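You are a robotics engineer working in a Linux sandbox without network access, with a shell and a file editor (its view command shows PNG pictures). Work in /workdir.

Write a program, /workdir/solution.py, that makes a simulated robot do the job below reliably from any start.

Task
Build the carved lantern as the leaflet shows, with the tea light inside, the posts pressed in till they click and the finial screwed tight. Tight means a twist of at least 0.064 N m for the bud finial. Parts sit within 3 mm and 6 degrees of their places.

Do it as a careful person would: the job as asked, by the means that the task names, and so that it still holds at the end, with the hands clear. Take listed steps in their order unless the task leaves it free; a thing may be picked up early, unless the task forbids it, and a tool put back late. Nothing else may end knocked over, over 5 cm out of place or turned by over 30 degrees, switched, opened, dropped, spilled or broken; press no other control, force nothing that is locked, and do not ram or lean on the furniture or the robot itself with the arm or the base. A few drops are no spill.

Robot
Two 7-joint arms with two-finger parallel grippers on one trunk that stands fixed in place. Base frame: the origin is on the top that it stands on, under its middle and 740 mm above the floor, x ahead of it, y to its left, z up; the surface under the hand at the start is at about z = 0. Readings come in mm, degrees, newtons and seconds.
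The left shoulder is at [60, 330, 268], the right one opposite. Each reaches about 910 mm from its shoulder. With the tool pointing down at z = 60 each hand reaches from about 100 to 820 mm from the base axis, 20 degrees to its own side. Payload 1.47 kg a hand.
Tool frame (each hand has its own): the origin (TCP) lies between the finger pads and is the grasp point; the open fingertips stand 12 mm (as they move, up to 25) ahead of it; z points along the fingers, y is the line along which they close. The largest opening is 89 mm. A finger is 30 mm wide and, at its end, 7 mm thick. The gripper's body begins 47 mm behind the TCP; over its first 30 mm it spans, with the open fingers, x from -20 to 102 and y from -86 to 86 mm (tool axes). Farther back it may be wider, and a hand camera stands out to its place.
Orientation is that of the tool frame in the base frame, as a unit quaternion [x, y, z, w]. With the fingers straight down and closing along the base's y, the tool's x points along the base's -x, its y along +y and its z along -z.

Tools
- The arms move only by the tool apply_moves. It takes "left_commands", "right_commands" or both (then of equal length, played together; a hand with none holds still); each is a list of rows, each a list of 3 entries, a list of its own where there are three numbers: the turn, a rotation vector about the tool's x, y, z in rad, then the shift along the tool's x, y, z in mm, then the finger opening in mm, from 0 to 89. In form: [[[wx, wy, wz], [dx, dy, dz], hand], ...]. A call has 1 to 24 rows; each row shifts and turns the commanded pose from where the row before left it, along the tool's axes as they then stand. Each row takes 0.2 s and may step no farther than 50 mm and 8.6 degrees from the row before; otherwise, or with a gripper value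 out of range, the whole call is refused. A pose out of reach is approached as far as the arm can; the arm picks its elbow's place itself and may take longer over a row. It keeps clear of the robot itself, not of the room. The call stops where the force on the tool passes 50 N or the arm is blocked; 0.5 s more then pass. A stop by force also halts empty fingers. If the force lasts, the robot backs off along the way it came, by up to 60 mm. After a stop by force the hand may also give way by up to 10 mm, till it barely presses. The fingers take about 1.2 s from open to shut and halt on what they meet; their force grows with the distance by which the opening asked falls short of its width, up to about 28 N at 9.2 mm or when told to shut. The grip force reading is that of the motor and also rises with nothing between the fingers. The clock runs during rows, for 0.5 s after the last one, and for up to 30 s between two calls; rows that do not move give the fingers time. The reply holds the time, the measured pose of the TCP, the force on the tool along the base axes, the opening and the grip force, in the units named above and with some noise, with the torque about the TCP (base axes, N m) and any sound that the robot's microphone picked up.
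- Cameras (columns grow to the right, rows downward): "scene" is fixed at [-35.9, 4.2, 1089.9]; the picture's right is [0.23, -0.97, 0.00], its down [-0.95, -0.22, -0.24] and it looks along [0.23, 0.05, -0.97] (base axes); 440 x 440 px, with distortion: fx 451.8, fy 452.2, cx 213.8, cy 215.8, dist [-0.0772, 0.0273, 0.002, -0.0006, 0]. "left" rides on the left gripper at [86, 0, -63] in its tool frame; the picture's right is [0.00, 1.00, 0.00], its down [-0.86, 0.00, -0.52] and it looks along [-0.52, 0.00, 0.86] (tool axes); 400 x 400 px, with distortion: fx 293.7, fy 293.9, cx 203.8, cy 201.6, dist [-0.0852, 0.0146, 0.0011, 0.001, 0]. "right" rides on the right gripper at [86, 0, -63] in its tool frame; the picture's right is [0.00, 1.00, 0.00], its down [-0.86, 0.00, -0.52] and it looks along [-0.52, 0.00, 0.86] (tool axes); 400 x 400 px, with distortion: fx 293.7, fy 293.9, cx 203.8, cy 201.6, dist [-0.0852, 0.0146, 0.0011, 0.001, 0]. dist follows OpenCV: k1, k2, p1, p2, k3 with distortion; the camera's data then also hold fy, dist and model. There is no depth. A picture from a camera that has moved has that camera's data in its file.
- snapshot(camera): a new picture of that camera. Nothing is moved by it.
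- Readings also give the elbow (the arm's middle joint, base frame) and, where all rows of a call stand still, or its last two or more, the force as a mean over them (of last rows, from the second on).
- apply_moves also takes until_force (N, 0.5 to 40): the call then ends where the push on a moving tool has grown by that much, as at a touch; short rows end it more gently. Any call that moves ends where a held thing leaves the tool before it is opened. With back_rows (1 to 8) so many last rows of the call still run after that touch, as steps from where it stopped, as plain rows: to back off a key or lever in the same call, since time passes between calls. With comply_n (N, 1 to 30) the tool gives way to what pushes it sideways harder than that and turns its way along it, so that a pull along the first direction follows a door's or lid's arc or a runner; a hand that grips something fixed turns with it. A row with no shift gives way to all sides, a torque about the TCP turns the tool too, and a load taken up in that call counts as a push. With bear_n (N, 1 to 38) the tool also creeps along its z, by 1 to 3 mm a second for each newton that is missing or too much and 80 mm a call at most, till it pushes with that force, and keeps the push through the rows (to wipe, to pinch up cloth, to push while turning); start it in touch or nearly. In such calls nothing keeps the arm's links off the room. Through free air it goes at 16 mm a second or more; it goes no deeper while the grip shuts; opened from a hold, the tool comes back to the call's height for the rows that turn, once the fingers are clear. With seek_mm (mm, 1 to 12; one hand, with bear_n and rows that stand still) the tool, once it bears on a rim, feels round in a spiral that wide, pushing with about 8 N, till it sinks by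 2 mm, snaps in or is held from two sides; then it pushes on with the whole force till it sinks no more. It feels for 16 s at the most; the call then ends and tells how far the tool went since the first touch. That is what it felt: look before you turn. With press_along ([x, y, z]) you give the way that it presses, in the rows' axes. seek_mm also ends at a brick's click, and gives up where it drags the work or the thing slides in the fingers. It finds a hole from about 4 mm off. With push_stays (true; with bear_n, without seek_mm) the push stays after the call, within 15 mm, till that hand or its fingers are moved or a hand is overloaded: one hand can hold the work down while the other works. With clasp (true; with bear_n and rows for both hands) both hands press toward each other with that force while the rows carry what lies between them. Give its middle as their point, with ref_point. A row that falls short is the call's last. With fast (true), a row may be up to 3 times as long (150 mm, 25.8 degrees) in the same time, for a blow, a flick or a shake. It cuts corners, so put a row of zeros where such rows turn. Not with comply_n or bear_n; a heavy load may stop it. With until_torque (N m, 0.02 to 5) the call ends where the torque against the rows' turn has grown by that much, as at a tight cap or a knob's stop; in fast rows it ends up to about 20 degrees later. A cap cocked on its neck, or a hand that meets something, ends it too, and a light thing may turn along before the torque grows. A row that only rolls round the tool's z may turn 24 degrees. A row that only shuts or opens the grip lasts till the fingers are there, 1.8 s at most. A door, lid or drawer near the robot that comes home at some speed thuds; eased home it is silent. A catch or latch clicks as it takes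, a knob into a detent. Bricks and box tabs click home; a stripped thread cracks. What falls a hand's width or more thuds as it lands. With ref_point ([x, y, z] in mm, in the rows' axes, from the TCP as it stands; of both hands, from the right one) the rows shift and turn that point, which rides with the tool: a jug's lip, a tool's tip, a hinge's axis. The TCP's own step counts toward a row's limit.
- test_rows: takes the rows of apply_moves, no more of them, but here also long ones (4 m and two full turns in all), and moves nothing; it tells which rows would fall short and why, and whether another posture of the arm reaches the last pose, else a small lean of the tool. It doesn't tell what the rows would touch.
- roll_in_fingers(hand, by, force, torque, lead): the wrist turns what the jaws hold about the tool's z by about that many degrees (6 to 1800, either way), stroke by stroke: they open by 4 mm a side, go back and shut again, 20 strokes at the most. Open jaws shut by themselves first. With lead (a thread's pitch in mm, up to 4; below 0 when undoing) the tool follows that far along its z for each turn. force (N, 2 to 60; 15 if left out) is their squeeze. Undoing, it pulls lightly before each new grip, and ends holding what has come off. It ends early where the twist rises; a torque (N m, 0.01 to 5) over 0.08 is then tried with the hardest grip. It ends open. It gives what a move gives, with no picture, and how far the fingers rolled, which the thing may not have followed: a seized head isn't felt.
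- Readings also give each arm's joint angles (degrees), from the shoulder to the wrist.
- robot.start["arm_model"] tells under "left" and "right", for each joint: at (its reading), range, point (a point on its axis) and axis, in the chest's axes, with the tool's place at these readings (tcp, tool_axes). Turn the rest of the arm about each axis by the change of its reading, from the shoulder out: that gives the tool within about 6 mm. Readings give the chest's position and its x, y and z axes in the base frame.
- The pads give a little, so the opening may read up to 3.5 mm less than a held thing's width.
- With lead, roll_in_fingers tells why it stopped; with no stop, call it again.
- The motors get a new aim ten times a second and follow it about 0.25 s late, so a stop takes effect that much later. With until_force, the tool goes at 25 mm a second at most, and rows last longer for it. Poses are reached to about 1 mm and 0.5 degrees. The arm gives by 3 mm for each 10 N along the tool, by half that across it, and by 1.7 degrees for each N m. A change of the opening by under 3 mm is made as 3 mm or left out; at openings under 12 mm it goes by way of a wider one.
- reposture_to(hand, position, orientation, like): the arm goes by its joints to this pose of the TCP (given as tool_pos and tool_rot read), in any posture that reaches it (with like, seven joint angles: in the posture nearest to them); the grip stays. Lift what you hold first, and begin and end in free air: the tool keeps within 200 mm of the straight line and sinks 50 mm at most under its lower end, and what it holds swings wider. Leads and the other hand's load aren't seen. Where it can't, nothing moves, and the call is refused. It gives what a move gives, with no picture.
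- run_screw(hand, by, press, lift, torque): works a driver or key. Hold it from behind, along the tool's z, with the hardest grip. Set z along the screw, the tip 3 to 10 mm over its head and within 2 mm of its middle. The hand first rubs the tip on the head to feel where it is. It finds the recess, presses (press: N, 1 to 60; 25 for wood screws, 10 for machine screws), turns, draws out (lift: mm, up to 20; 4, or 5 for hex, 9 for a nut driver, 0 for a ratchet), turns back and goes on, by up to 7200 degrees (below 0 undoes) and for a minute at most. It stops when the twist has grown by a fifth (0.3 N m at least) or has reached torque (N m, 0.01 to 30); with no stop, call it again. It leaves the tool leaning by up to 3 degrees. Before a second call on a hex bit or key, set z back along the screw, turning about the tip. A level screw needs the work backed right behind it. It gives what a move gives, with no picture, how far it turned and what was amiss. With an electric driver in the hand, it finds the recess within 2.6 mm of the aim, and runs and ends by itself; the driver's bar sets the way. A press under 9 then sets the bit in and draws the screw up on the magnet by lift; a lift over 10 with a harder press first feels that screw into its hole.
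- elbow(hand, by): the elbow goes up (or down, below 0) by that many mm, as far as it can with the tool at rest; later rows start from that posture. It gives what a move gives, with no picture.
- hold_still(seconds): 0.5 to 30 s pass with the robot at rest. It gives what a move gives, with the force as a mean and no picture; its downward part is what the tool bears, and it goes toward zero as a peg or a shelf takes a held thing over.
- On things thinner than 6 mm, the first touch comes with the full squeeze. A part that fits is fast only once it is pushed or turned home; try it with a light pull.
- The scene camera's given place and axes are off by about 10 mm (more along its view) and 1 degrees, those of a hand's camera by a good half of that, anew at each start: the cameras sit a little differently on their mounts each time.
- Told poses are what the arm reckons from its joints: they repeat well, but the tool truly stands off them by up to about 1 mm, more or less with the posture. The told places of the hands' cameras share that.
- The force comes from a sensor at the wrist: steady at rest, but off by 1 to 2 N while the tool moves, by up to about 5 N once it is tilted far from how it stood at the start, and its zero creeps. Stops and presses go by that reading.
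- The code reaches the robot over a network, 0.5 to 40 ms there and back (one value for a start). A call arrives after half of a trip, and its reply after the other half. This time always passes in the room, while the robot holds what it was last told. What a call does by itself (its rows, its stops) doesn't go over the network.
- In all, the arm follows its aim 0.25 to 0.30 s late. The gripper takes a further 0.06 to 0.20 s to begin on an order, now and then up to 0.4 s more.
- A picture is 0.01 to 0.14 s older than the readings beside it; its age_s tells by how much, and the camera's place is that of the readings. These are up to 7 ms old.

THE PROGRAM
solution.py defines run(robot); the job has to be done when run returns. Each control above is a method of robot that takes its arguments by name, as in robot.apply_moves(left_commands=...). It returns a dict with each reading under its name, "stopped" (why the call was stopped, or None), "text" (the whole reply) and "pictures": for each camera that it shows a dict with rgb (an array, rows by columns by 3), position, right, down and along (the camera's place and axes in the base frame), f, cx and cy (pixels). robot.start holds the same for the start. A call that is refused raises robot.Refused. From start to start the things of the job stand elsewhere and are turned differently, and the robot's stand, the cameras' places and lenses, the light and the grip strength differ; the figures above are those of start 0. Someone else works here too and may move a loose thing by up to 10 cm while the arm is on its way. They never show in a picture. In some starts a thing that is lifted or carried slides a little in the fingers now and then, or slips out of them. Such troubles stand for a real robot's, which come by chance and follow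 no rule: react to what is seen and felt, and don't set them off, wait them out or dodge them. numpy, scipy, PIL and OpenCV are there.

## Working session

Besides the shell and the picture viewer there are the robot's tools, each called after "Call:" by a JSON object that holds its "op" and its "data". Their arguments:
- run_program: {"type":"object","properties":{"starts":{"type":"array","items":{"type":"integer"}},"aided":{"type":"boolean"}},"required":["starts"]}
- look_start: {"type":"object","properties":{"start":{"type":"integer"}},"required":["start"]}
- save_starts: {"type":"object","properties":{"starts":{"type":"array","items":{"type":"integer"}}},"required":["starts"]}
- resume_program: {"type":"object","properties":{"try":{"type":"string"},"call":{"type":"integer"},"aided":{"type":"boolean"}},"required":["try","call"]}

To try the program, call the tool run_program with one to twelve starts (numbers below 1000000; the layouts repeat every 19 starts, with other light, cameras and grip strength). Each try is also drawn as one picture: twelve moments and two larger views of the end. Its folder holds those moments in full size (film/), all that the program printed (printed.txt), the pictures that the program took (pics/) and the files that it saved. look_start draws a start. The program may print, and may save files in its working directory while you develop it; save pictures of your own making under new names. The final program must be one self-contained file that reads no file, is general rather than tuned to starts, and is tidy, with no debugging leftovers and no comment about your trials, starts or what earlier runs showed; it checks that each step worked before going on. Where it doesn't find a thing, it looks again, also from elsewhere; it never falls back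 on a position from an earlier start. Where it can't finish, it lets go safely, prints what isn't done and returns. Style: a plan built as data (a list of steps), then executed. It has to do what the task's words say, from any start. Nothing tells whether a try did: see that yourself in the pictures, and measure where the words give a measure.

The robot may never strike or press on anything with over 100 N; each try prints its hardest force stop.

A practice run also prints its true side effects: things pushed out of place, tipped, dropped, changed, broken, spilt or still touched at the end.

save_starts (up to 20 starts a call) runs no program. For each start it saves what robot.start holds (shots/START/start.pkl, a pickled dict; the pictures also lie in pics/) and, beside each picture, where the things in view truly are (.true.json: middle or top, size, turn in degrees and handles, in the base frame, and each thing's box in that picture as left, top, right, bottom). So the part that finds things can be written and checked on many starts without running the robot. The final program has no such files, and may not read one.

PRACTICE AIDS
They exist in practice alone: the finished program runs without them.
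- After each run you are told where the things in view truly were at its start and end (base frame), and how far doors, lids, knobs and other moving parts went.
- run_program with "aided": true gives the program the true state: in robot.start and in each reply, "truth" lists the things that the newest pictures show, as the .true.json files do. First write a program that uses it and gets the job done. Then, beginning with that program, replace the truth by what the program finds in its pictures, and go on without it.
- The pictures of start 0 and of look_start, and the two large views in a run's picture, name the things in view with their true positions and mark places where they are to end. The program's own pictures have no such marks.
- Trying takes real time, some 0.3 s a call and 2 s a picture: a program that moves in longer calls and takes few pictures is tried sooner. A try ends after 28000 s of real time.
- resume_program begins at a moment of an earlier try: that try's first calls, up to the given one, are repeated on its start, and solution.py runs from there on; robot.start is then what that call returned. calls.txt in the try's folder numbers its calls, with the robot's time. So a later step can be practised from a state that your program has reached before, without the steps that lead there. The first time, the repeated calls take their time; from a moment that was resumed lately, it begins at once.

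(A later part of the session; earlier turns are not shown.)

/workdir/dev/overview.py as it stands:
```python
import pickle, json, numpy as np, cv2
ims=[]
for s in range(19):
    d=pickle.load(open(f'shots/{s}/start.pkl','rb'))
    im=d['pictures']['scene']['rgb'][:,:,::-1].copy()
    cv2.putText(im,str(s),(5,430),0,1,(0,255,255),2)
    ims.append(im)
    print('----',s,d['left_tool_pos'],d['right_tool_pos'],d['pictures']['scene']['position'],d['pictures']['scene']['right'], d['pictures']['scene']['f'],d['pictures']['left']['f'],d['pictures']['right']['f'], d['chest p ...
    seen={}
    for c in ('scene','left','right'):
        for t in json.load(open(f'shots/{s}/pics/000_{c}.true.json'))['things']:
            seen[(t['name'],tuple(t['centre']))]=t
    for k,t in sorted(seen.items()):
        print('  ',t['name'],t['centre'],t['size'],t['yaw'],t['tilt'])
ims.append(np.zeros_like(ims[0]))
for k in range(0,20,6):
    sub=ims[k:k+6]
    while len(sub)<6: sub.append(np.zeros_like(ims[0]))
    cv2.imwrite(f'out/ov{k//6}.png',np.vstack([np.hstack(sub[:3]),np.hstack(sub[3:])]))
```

```bash
cd /workdir; cat src/c_view.py src/d_hand.py src/e_calib.py
```

```text
# ---------------------------------------------------------------- pictures and model fitting

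# The hand camera's nominal pose in the tool frame.
MOUNT = placed(pitched(-31.06) @ at(yaw=90), (86, 0, -63))


class View:
    """A picture of a hand camera, with the pose of the tool that it rode on."""

    def __init__(self, picture, tool_position, width, mount):
        self.rgb = np.asarray(picture["rgb"], np.float32)
        self.focal = np.array([picture["f"], picture["fy"]])
        self.middle = np.array([picture["cx"], picture["cy"]])
        self.dist = np.asarray(picture["dist"], float)
        told = np.eye(4)
        told[:3, :3] = Rotation.from_matrix(
            np.column_stack([picture["right"], picture["down"], picture["along"]])).as_matrix()
        self.tool = placed(told @ inv(MOUNT), tool_position)
        self.camera = self.tool @ mount
        self.fingers = moved(finger_shape(width), self.tool).solids
        smooth = cv2.GaussianBlur(self.rgb, (0, 0), 1.0)
        scale = 8 * (cv2.GaussianBlur(self.rgb.mean(axis=2), (0, 0), 2.5) + 25)[..., None]
        gx, gy = cv2.Sobel(smooth, -1, 1, 0) / scale, cv2.Sobel(smooth, -1, 0, 1) / scale
        self.tensor = np.stack([(gx * gx).sum(2), 2 * (gx * gy).sum(2), (gy * gy).sum(2)], axis=-1)

    @property
    def eye(self):
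        return self.camera[:3, 3]

    def project(self, points):
        local = (points - self.eye) @ self.camera[:3, :3]
        depth = np.maximum(local[..., 2], 1e-3)
        x, y = np.clip(local[..., 0] / depth, -1.5, 1.5), np.clip(local[..., 1] / depth, -1.5, 1.5)
        k1, k2, p1, p2, k3 = self.dist
        r2 = x * x + y * y
        radial = 1 + r2 * (k1 + r2 * (k2 + r2 * k3))
        bent = [x * radial + 2 * p1 * x * y + p2 * (r2 + 2 * x * x),
                y * radial + 2 * p2 * x * y + p1 * (r2 + 2 * y * y)]
        return np.stack(bent, axis=-1) * self.focal + self.middle

    def on_level(self, pixels, z):
        """Where the rays through these pixels meet the level z."""
        matrix = np.array([[self.focal[0], 0, self.middle[0]], [0, self.focal[1], self.middle[1]], [0, 0, 1]])
        flat = cv2.undistortPoints(np.reshape(pixels, (-1, 1, 2)).astype(float), matrix, self.dist)[:, 0]
        rays = np.c_[flat, np.ones(len(flat))] @ self.camera[:3, :3].T
        return self.eye + rays * ((z - self.eye[2]) / rays[:, 2:])

    def inside(self, pixels, margin=4):
        size = np.array(self.rgb.shape[1::-1])
        return ((pixels > margin) & (pixels < size - 1 - margin)).all(axis=-1)

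    def hidden(self, points, solids, grow=0.0):
        """Which of the points lie behind one of the solids, grown by that much."""
        rays = self.eye - points
        out = np.zeros(len(points), bool)
        for planes in solids:
            gap = points @ planes[:, :3].T + planes[:, 3] - grow
            rate = rays @ planes[:, :3].T
            cross = -gap / np.where(np.abs(rate) < 1e-9, 1e-9, rate)
            enter = np.where(rate < 0, cross, 0).max(axis=1).clip(min=0)
            out |= enter < np.where(rate >= 0, cross, 1).min(axis=1).clip(max=1)
        return out

    def visible(self, shape, frame, others):
        """The edge samples of the shape that show at that pose."""
        world = moved(shape, frame)
        e = world.edges
        rays = unit(self.eye - e[:, :3])
        first, second = (e[:, 6:9] * rays).sum(1), (e[:, 9:12] * rays).sum(1)
        keep = (first * second < 0) | ((e[:, 12] > 0) & (np.minimum(first, second) > 0.12))
        keep &= self.inside(self.project(e[:, :3])) & (np.abs((e[:, 3:6] * rays).sum(1)) < 0.985)
        index = np.flatnonzero(keep)
        points = e[index, :3]
        lost = self.hidden(points, world.solids, -0.2) | self.hidden(points, self.fingers)
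        lost |= self.hidden(points + 2 * rays[index], others, 0.6)
        return shape.edges[index[~lost]]

    def traces(self, edges, frames):
        """Pixels and picture normals of edge samples, for one pose or a stack of them."""
        turn = np.swapaxes(frames[..., :3, :3], -1, -2)
        points = edges[:, :3] @ turn + frames[..., None, :3, 3]
        pixels = self.project(points)
        along = unit(self.project(points + edges[:, 3:6] @ turn) - pixels)
        return pixels, np.stack([-along[..., 1], along[..., 0]], axis=-1)

    def support(self, edges, frames):
        """How well the picture's edges agree with the samples, summed for each pose."""
        pixels, normals = self.traces(edges, frames)
        cells = np.clip(np.rint(pixels).astype(int), 0, np.array(self.rgb.shape[1::-1]) - 1)
        xx, xy, yy = np.moveaxis(self.tensor[cells[..., 1], cells[..., 0]], -1, 0)
        nx, ny = normals[..., 0], normals[..., 1]
        across = np.maximum(xx * nx * nx + xy * nx * ny + yy * ny * ny, 0)
        strength = np.sqrt(across) - np.sqrt(np.maximum(xx + yy - across, 0))
        return (np.tanh(strength.clip(min=0) / 0.1) * self.inside(pixels)).sum(axis=-1)

    def nearest_edges(self, pixels, normals, span):
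        """Offset along each normal to the picture's edge, and that edge's contrast."""
        offsets = steps(span + 1.5, 0.5)
        tangents = normals[:, ::-1] * (1, -1)
        profile = 0
        for side in (-0.8, 0.0, 0.8):
            spots = (pixels + side * tangents)[:, None] + offsets[:, None] * normals[:, None]
            profile += cv2.remap(self.rgb, spots.astype(np.float32), None, cv2.INTER_CUBIC,
                                 borderMode=cv2.BORDER_REPLICATE) / 3
        slope = norm(profile[:, 3:] - profile[:, :-3], axis=2)
        places = (offsets[3:] + offsets[:-3])[1:-1] / 2
        before, here, after = slope[:, :-2], slope[:, 1:-1], slope[:, 2:]
        peaks = here * (here >= before) * (here > after)
        best = (peaks * np.exp(-0.5 * (places / (0.7 * span)) ** 2)).argmax(axis=1)
        pick = np.arange(len(best)), best
        bend = np.minimum(before[pick] - 2 * here[pick] + after[pick], -1e-6)
        shift = places[best] + 0.5 * np.clip(0.5 * (before[pick] - after[pick]) / bend, -0.5, 0.5)
        return shift, peaks[pick] / (profile.mean(axis=(1, 2)) + 25)


# score: the share of the visible edge samples that the pictures confirm; count: how many those are.
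Fit = namedtuple("Fit", "pose score count information")


def nudges(grid, pivot):
    """A stack of small motions about the pivot: all combinations of the six coordinates' values."""
    values = np.array(list(itertools.product(*[np.atleast_1d(v) for v in grid])), float)
    out = np.tile(np.eye(4), (len(values), 1, 1))
    out[:, :3, :3] = Rotation.from_rotvec(values[:, 3:], degrees=True).as_matrix()
    out[:, :3, 3] = values[:, :3] + pivot - out[:, :3, :3] @ np.asarray(pivot, float)
    return out


def search(views, shape, frame, grid, others=(), pivot=(0, 0, 0)):
    """The pose on a grid round this one at which the shape's edges show best."""
    frames = frame @ nudges(grid, pivot)
    total = np.zeros(len(frames))
    for view in views:
        edges = view.visible(shape, frame, others)
        edges = edges[::1 + len(edges) // 220]
        for start in range(0, len(frames), 1000):
            total[start:start + 1000] += view.support(edges, frames[start:start + 1000])
    return frames[total.argmax()] if total.any() else frame


def refine(views, shape, frame, slack, others=(), pivot=(0, 0, 0), prior=None):
    """Fit the shape's edges to the pictures. slack: how far each coordinate may be off the prior."""
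    slack = np.array(slack, float)
    free = np.flatnonzero(slack)
    centre = pose(pivot)
    start = (frame if prior is None else prior) @ centre
    state = coords(inv(start) @ frame @ centre)
    state[slack == 0] = 0

    def current(values):
        return start @ pose(values[:3], values[3:]) @ inv(centre)

    good, information = np.zeros(0, bool), np.zeros((len(free), len(free)))
    for span in (4.0, 3.0, 2.0, 1.5):
        gaps, slopes, contrasts = [], [], []
        now = current(state)
        probes = [current(state + 0.01 * np.eye(6)[k]) for k in free]
        for view in views:
            edges = view.visible(shape, now, others)
            if len(edges):
                pixels, normals = view.traces(edges, now)
                gap, contrast = view.nearest_edges(pixels, normals, span)
                shifts = [view.project(carry(probe, edges[:, :3])) - pixels for probe in probes]
                slopes.append(np.column_stack([(shift * normals).sum(1) / 0.01 for shift in shifts]))
                gaps.append(gap)
                contrasts.append(contrast)
        if not gaps:
            break
        gap, slope, contrast = np.concatenate(gaps), np.vstack(slopes), np.concatenate(contrasts)
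        trust = np.clip((contrast - 0.04) / 0.16, 0, 1) / 0.7 ** 2
        change = np.zeros(len(free))
        for width in span * np.array([0.8, 0.5, 0.35, 0.25, 0.25]):
            weight = trust / (1 + ((gap - slope @ change) / width) ** 2) ** 2
            information = slope.T @ (slope * weight[:, None])
            change = np.linalg.solve(information + np.diag(slack[free] ** -2.0),
                                     slope.T @ (weight * gap) - state[free] / slack[free] ** 2)
        state[free] += change
        good = (np.abs(gap - slope @ change) < 0.8) & (contrast > 0.08)
    return Fit(current(state), good.mean() if len(good) else 0.0, int(good.sum()), information)


# ---------------------------------------------------------------- the hands

def twist_and_swing(tool):
    """A tool's orientation as its yaw and the rotation vector by which it then leans."""
    upright = tool @ DOWN
    _, _, z, w = Rotation.from_matrix(upright[:3, :3]).as_quat()
    yaw = wrap(math.degrees(2 * math.atan2(z, w)))
    return yaw, coords(at(yaw=-yaw) @ upright)[3:]


def tool_at(position, yaw, pitch=0.0, roll=0.0):
    """A tool pointing down; at yaw 0 its camera is on the -x side, and a pitch above 0 lifts the camera."""
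    return placed(at(yaw=yaw) @ pose(turn=(roll, pitch, 0)) @ DOWN, position)


class Hand:
    """One arm with its gripper and camera."""

    def __init__(self, robot, readings, side):
        self.robot, self.readings, self.side = robot, readings, side
        self.sign = 1 if side == "left" else -1
        self.shoulder = np.array([60.0, 330.0 * self.sign])
        self.mount = MOUNT
        self.opening = 89.0
        self.aim = self.tool
        self.heard = ""

    def read(self, name):
        return np.array(self.readings[f"{self.side}_{name}"], float)

    @property
    def tool(self):
        return pose(self.read("tool_pos"), Rotation.from_quat(self.read("tool_rot")).as_rotvec(degrees=True))

    @property
    def width(self):
        return float(self.read("gripper_width"))

    def call(self, control, **arguments):
        reply = getattr(self.robot, control)(**arguments)
        self.readings.update(reply)
        self.heard += " ".join(line for line in reply["text"].splitlines() if line.startswith("heard"))
        return reply

    def look(self):
        picture = self.robot.snapshot(camera=self.side)["pictures"][self.side]
        return View(picture, self.read("tool_pos"), self.width, self.mount)

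    def polar(self, tool):
        """Distance and bearing from the shoulder, and the wrist's turn from 'camera outward'."""
        offset = tool[:2, 3] - self.shoulder
        bearing = math.degrees(math.atan2(offset[1], offset[0]))
        return norm(offset), bearing, wrap(twist_and_swing(tool)[0] - bearing + 180)

    def rows(self, poses):
        moves = [coords(inv(a) @ b) for a, b in zip([self.aim] + poses, poses)]
        return [[np.radians(m[3:]).tolist(), m[:3].tolist(), float(self.opening)] for m in moves]

    def play(self, poses, **options):
        """Run through the poses. Returns why the arm stopped, or None."""
        for first in range(0, len(poses), 24):
            part, start = poses[first:first + 24], self.aim
            stopped = self.call("apply_moves", **{self.side + "_commands": self.rows(part)}, **options)["stopped"]
            self.aim = part[-1]
            if stopped:
                way = unit(self.aim[:3, 3] - start[:3, 3])
                along = placed(self.aim, start[:3, 3] + way * (way @ (self.tool[:3, 3] - start[:3, 3])))
                off = coords(inv(along) @ self.tool)
                self.aim = along if norm(off[:3]) < 3 and norm(off[3:]) < 2 else self.tool
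                return stopped
        return None

    def move(self, poses):
        """Run through the poses in free air, and check that the tool got there."""
        stopped = self.play(poses)
        off = coords(inv(self.aim) @ self.tool)
        if stopped or norm(off[:3]) > 4 or norm(off[3:]) > 3:
            self.aim = self.tool
            raise Failed(f"the {self.side} hand did not get to where it was sent ({stopped or 'out of reach'})")
        self.aim = self.aim @ pose(0.35 * off[:3], 0.35 * off[3:])

    def straight(self, goal, step=40.0, start=None):
        start = self.aim if start is None else start
        turn = coords(inv(start) @ goal)[3:]
        shift = goal[:3, 3] - start[:3, 3]
        count = max(1, math.ceil(norm(shift) / step), math.ceil(norm(turn) / 8))
        return [placed(start @ pose(turn=turn * k / count), start[:3, 3] + shift * k / count)
                for k in range(1, count + 1)]

    def arc(self, goal, start=None):
        """Poses on a way round the shoulder that keeps the wrist off the ends of its range."""
        start = self.aim if start is None else start
        ends = np.array([np.r_[self.polar(t), t[2, 3], twist_and_swing(t)[1]] for t in (start, goal)])
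        wrist = self.sign * self.read("joint angles")[6]
        if abs(ends[0, 2]) > 140 and abs(wrist) > 100:
            ends[0, 2] = wrist + wrap(ends[0, 2] - wrist)
        for count in itertools.count(1):
            poses = []
            for radius, bearing, twist, z, *swing in np.linspace(*ends, count + 1):
                spot = at(*self.shoulder, z, bearing) @ at(radius)
                poses.append(spot @ at(yaw=twist - 180) @ pose(turn=swing) @ DOWN)
            moves = np.array([coords(inv(a) @ b) for a, b in zip(poses, poses[1:])])
            if norm(moves[:, :3], axis=1).max() < 42 and norm(moves[:, 3:], axis=1).max() < 8.3:
                return poses[1:]

    def route(self, goal, height):
        """Poses that go up to the height, across, and down to the goal."""
        up = placed(self.aim, (*self.aim[:2, 3], max(height, self.aim[2, 3])))
        over = placed(goal, (*goal[:2, 3], max(height, goal[2, 3])))
        poses = self.straight(up) if up[2, 3] > self.aim[2, 3] + 1 else []
        poses += self.arc(over, up)
        return poses + (self.straight(goal, start=over) if over[2, 3] > goal[2, 3] + 1 else [])

    def go(self, goal, height):
        self.move(self.route(goal, height))

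    def line(self, goal, step=40.0):
        self.move(self.straight(goal, step))

    def lifted(self, by):
        return at(z=by) @ self.aim

    def grip(self, width):
        self.opening = width
        self.play([self.aim])

    def lower(self, by, force, step=2.0):
        """Go down by that much, or until the push has grown by the force. Returns whether it touched."""
        return self.play(self.straight(self.lifted(-by), step), until_force=force) is not None

    def force(self):
        """The mean force on the resting tool."""
        self.call("hold_still", seconds=0.5)
        return self.read("ft_force")

    def facing(self, target, yaw, pitch, distance, aside=(0.0, 0.0)):
        """The tool's pose from which the camera sees the target at that distance."""
        tool = tool_at((0, 0, 0), yaw, pitch)
        return placed(tool, np.asarray(target, float) - carry(tool @ self.mount, (*aside, distance)))

    def outward(self, position):
        """The yaw at which the camera is on the side away from the shoulder."""
        return self.polar(pose(position))[1] + 180


# ---------------------------------------------------------------- camera calibration

# Wrist turn, pitch, distance and the base's place off the picture's middle.
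CALIBRATION_VIEWS = ((-110, 31, 250, (70, -45)), (-110, 0, 250, (-60, -30)), (-40, -8, 270, (0, 20)),
                     (-40, 31, 250, (-75, -50)), (40, 31, 250, (0, 50)), (40, 5, 250, (70, -50)),
                     (110, -8, 270, (0, -40)), (110, 31, 250, (-70, -45)))


def solve_mount(sightings, base):
    """The camera's pose on the tool and the base's pose that agree best with all sightings.

    A sighting holds the tool's pose, the base's pose in the camera's frame and that fit's information.
    """
    top = at(z=BASE_TOP)
    arm_error = np.diag(np.array([0.3, 0.3, 0.3, 0.08, 0.08, 0.08]) ** 2)
    whiten = [inv(np.linalg.cholesky(4 * inv(information + 1e-3 * np.eye(6)) + arm_error))
              for _, _, information in sightings]

    def poses(values):
        return MOUNT @ pose(values[:3], values[3:6]), base @ at(values[6], values[7], 0, values[8])

    def misfit(values):
        mount, where = poses(values)
        gaps = [w @ coords(inv(tool @ mount @ seen @ top) @ where @ top)
                for w, (tool, seen, _) in zip(whiten, sightings)]
        return np.r_[np.concatenate(gaps), values / np.array([6, 6, 6, 0.7, 0.7, 0.7, 30, 30, 10])]

    result = least_squares(misfit, np.zeros(9), loss="soft_l1", f_scale=2.0)
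    return (*poses(result.x), np.abs(result.fun[:-9]).max())


def sight_base(view, base, others, reach):
    grid = (steps(reach, 1.5), steps(reach, 1.5), steps(reach / 2, 8), 0, 0, steps(reach / 4, 2))
    rough = search([view], BASE, base, grid, others)
    rough = refine([view], BASE, rough, (5, 5, 10, 1, 1, 3), others, (0, 0, BASE_TOP))
    fit = refine([view], joined(MORTISES, block((-65, 65), (-65, 65), (0, BASE_TOP))), rough.pose,
                 (5, 5, 10, 3, 3, 3), others, (0, 0, BASE_TOP))
    if rough.score > 0.55 and fit.score > 0.7 and fit.count > 60:
        return view.tool, inv(view.camera) @ fit.pose, fit.information
    return None


def calibrate(hand, base, others):
    """Find the camera's true place on the hand from views of the bare base. Returns the base's pose."""
    sightings, worst = [], 0.0
    views = CALIBRATION_VIEWS[::1 if hand.polar(hand.aim)[2] < 0 else -1]
    for twist, pitch, distance, aside in views:
        middle = carry(base, (0, 0, BASE_TOP))
        tool = hand.facing(middle, hand.outward(middle) + twist, pitch, distance, aside)
        while tool[2, 3] < 180:
            distance += 10
            tool = hand.facing(middle, hand.outward(middle) + twist, pitch, distance, aside)
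        hand.go(tool, 180)
        sighting = sight_base(hand.look(), base, others, 8 if len(sightings) > 2 else 20)
        if sighting:
            sightings.append(sighting)
            hand.mount, base, worst = solve_mount(sightings, base)
        print("calib", hand.side, bool(sighting), coords(inv(MOUNT) @ hand.mount), coords(base), worst)  # dev
    if len(sightings) < 5 or worst > 6:
        raise Failed(f"the {hand.side} camera could not be calibrated")
    return base
```

```bash
cd /workdir; cat dev/build.py dev/rec.py dev/dv.py dev/x1.py dev/ik.py; tail -30 runs/008_start0/log.txt; cat runs/008_start0/printed.txt
```

```text
import sys, glob, re
src=''.join(open(f).read() for f in sorted(glob.glob('/workdir/src/*.py')))
if sys.argv[1]=='final':
    src=''.join(l for l in src.splitlines(True) if not l.rstrip().endswith('# dev')).rstrip()+'\n'
    src=re.sub(r'\n{4,}','\n\n\n',src)
else:
    src+=open('/workdir/dev/rec.py').read()+open(sys.argv[1]).read()
open('/workdir/solution.py','w').write(src); compile(src,'s','exec'); print(len(src.splitlines()),'lines')

# ---- development recorder
import pickle as _pickle
np.set_printoptions(precision=2, suppress=True, linewidth=220)
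class Recorder:
    def __init__(s, robot):
        s._r=robot; s.start=robot.start; s.Refused=robot.Refused; s._last=dict(robot.start); s._n=0; s._k=0; s._f=open('shots.pk','wb'); s._log=open('log.txt','w'); s.tag=''; s.hands={}
    def __getattr__(s, name):
        fn=getattr(s._r,name)
        def call(**kw):
            s._n+=1
            r=fn(**kw)
            if name=='snapshot':
                c=kw['camera']; p=dict(r['pictures'][c]); p['cam']=c; p['name']=f"c{s._n} {s.tag}"; p['truth']=r.get('truth'); p['call']=s._n
                for h in ('left','right'):
                    for k in ('tool_pos','tool_rot','gripper_width'): p[h+'_'+k]=s._last[h+'_'+k]
                if c in s.hands: p['mount']=s.hands[c].mount
                _pickle.dump(p,s._f); s._f.flush(); print(s._n,'snap',c,'#',s._k,file=s._log); s._k+=1
            elif name=='test_rows': print(s._n,'test',r['text'][:200],file=s._log)
            else:
                s._last.update(r); h=kw.get('hand') or ('left' if 'left_commands' in kw else 'right' if 'right_commands' in kw else getattr(s,'_h','left')); s._h=h
                T=pose(r[h+'_tool_pos'],Rotation.from_quat(r[h+'_tool_rot']).as_rotvec(degrees=True)); y,sw=twist_and_swing(T)
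                ex=[l[:110] if not l.startswith('stopped in row') or 'as much as was asked' not in l else 'TOUCH' for l in r['text'].split('\n') if not l.startswith(('left_','right_','chest','time','truth','left joints','right joints'))]
                o={k:v for k,v in kw.items() if 'commands' not in k and k!='hand'}
                s.line=f"{s._n} t{r['time']} {name[:5]} {h[0]} {T[:3,3]} y{y:.1f} {sw[:2]} F{r[h+'_ft_force']} T{r[h+'_ft_torque']} w{r[h+'_gripper_width']} g{r[h+'_grasp_force']} J7 {r[h+'_joint angles'][6]} el{r[h+'_elbow'][2]:.0f} {o or ''} {ex or ''}"
                print(s.line,file=s._log); s._log.flush()
            return r
        return call
import sys, glob, pickle, json, os, time
ROOT='/workdir/'
for f in sorted(glob.glob(ROOT+'src/*.py')): exec(compile(open(f).read(),f,'exec'),globals())
np.set_printoptions(precision=2,suppress=True,linewidth=200)
def mkview(p,mount=MOUNT,w=None):
    c=p['cam']; v=View(p,p[c+'_tool_pos'],p.get(c+'_gripper_width',89) if w is None else w,mount); v.name=p.get('name',''); return v
def draw(v,items,sc=2,crop=None,others=(),gain=1.0,label='',size=None):
    im=np.clip(v.rgb[:,:,::-1]*gain,0,255).astype(np.uint8); x0=y0=0
    tr=[]
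    for shape,T in items:
        e=v.visible(shape,T,others)
        if len(e): px,n=v.traces(e,T); g,c=v.nearest_edges(px,n,1.5); tr.append((px,(np.abs(g)<0.8)&(c>0.08)))
    if crop and tr:
        a=np.vstack([t[0] for t in tr]); c=(a.min(0)+a.max(0))/2; h=int(min(200,(a.max(0)-a.min(0)).max()/2+12))
        x0,y0=np.clip((c-h).astype(int),0,400-2*h); im=im[y0:y0+2*h,x0:x0+2*h]; sc=crop/(2*h)
    im=cv2.resize(im,(crop or int(400*sc),)*2,interpolation=cv2.INTER_CUBIC)
    if crop and not tr: sc=crop/400
    for px,ok in tr:
        for q,o in zip((px-(x0,y0)+0.5)*sc-0.5,ok): cv2.circle(im,tuple(int(t) for t in np.rint(q)),1,(0,255,0) if o else (255,80,0),-1)
    im=im[::-1,::-1].copy(); cv2.putText(im,label or getattr(v,'name',''),(3,14),0,0.45,(0,255,255),1); return im
def sheet(ims,cols,name='a'):
    ims=list(ims)
    while len(ims)%cols: ims.append(np.zeros_like(ims[0]))
    cv2.imwrite(ROOT+f'out/{name}.png',np.vstack([np.hstack(ims[i:i+cols]) for i in range(0,len(ims),cols)]))
def load(run):
    d=glob.glob(ROOT+f'runs/{int(run):03d}_*')[0]; out=[]
    with open(d+'/shots.pk','rb') as f:
        while True:
            try: out.append(pickle.load(f))
            except EOFError: return out
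def find(r,name): return [t for t in r['truth'] if t['name']==name]
def run(robot):
    robot=Recorder(robot); rd=dict(robot.start); L=Hand(robot,rd,'left'); R=Hand(robot,rd,'right'); robot.hands={'left':L,'right':R}
    base=at(181,128,0,-74)
    posts=[at(181+52*k,260,6) for k in range(4)]; panels=[at(181+52*k,-40,4) for k in range(4)]
    others=[b for p in posts for b in moved(block((-11,11),(-11,11),(0,135)),p).solids]+[b for p in panels for b in moved(PANEL,p).solids]
    L.go(tool_at((270,560,330),200),330)
    base=calibrate(R,base,others); R.go(tool_at((270,-560,330),160),330)
    base=calibrate(L,base,others)
    L.opening=40; L.go(tool_at((337,260,112),180),190); L.grip(0); L.line(L.lifted(30),10)
    held=inv(L.tool)@placed(at(yaw=180),L.tool[:3,3]-(0,0,106))
    m=base@at(46,46,10); D=tool_at(m[:3,3]+(0,0,106+16+3),yaw_of(base)+180)
    L.go(D,280); ot=others[:3]
    def see():
        nonlocal base, held
        v=L.look(); f=refine([v],POST,v.tool@held,(2,.5,2,.3,2,.5),pivot=(0,0,106)); held=inv(v.tool)@f.pose
        b=refine([v],BASE,base,(2,2,0,0,0,2),moved(block((-12,12),(-12,12),(0,135)),f.pose).solids); base=b.pose
        print('see',coords(inv(base@at(46,46,10,180))@f.pose),round(f.score,2),'held',coords(DOWN@held),'base',coords(base)[[0,1,5]],round(b.score,2))
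    see()
    for dx,dy in [(0,0)]+[(d,0) for d in (-2,-1.5,-1,-.5,.5,1,1.5,2)]+[(0,d) for d in (-2,-1.5,-1,-.5,.5,1,1.5,2)]:
        m=base@at(46,46,10,180)
        L.line(m@at(dx,dy,16+2.5)@inv(held)); a=coords(inv(m)@L.tool@held)
        t=L.lower(9,3,1.0); b=coords(inv(m)@L.tool@held); F=L.force()
        print((dx,dy),'before',a[:3],'after',b[:3],'touch',t,'F',F@m[:3,:3],'T',L.read('ft_torque')@m[:3,:3])
        L.line(L.lifted(16+2.5-b[2]),3)
        if (dx,dy) in ((0,0),(2,0),(0,2),(-.5,0),(0,-.5)): see()
import pickle, numpy as np, sys
from scipy.spatial.transform import Rotation as Rot
from scipy.optimize import minimize, least_squares
from lib1 import *
d=pickle.load(open('../shots/0/start.pkl','rb'))
def fk(m,q):
    R=np.eye(3); t=np.zeros(3); pts=[]
    for a,p,dq in zip(np.array(m['axis']),np.array(m['point']),np.radians(q-np.array(m['at']))):
        pts.append(R@p+t); Q=Rot.from_rotvec(a*dq).as_matrix(); t=R@(p-Q@p)+t; R=R@Q
    off=np.array([0,0,268.])
    return R@m['tcp']+t+off, R@np.array(m['tool_axes']).T, np.array(pts)+off
if __name__=='__main__':
  m=d['arm_model']['left']; rng=np.random.default_rng(0); lim=np.array(m['range'])
  for r,z in ((139,112),(139,200),(139,290),(162,75),(162,200),(176,27),(176,200),(200,112),(240,112),(240,290)):
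    P=np.array([60+r,330,z]); best=[]
    for k in range(12):
        q0=np.array([0,-50,0,160,0,50,0])+rng.normal(size=7)*[60,20,60,10,40,20,40]; q0=np.clip(q0,lim[:,0]+3,lim[:,1]-3)
        def res(q):
            p,R,pts=fk(m,q); return np.r_[p-P,200*Rot.from_matrix(R.T@rz(180)@DOWN).as_rotvec(),0.002*(600-pts[3,2])]
        s=least_squares(res,q0,bounds=(lim[:,0]+2,lim[:,1]-2),max_nfev=60)
        if np.abs(s.fun[:6]).max()<0.5: best.append((fk(m,s.x)[2][3,2],s.x))
    best.sort(key=lambda b:-b[0]); print(r,z,[(round(b[0]),np.round(b[1])) for b in best[:2]])
1 t4.6 apply l [269.7 560.  329.2] y-160.1 [0.25 0.07] F[0.2, -0.3, 0.2] T[0.05, 0.01, 0.01] w88.7 g0.1 J7 -16.1 el536  
2 t7.1 apply r [261.3 204.5 188.2] y5.4 [ 0.16 30.76] F[0.5, 0.0, 0.0] T[-0.04, 0.09, -0.05] w88.7 g0.1 J7 -125.7 el470  
3 snap right # 0
4 t9.1 apply r [151.1 134.3 211. ] y4.6 [-0.03 -3.55] F[0.1, -0.2, 0.1] T[0.03, 0.02, 0.0] w88.7 g0.0 J7 -101.8 el560  ['right hand out of reach, approached as far as the arm can: row 5 (row 5: the arm would meet the other arm; sho']
calib right True [ 0.   -0.16  3.08  0.09  0.11  0.  ] [184.68 128.24   0.     0.     0.   -74.24] 0.1699900955201098
Traceback (most recent call last):
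  File "solution.py", line 647, in run
    base=calibrate(R,base,others); R.go(tool_at((270,-560,330),160),330)
  File "solution.py", line 602, in calibrate
    hand.go(tool, 180)
    ~~~~~~~^^^^^^^^^^^
  File "solution.py", line 519, in go
    self.move(self.route(goal, height))
    ~~~~~~~~~^^^^^^^^^^^^^^^^^^^^^^^^^^
  File "solution.py", line 483, in move
    raise Failed(f"the {self.side} hand did not get to where it was sent ({stopped or 'out of reach'})")
<run_path>.Failed: the right hand did not get to where it was sent (out of reach)
```

```bash
cd /workdir; ls runs/008_start0; cat runs/008_start0/calls.txt | cut -c1-400; cd dev; python3 overview.py | cut -c1-260
```

```text
calls.txt
film
film.png
log.txt
pics
printed.txt
shots.pk
solution.py
1 4.6 s apply_moves
2 7.1 s apply_moves
3 7.1 s snapshot
4 9.1 s apply_movesTraceback (most recent call last):
  File "/workdir/dev/overview.py", line 4, in <module>
    d=pickle.load(open(f'shots/{s}/start.pkl','rb'))
                  ~~~~^^^^^^^^^^^^^^^^^^^^^^^^^^^^^
FileNotFoundError: [Errno 2] No such file or directory: 'shots/0/start.pkl'
```

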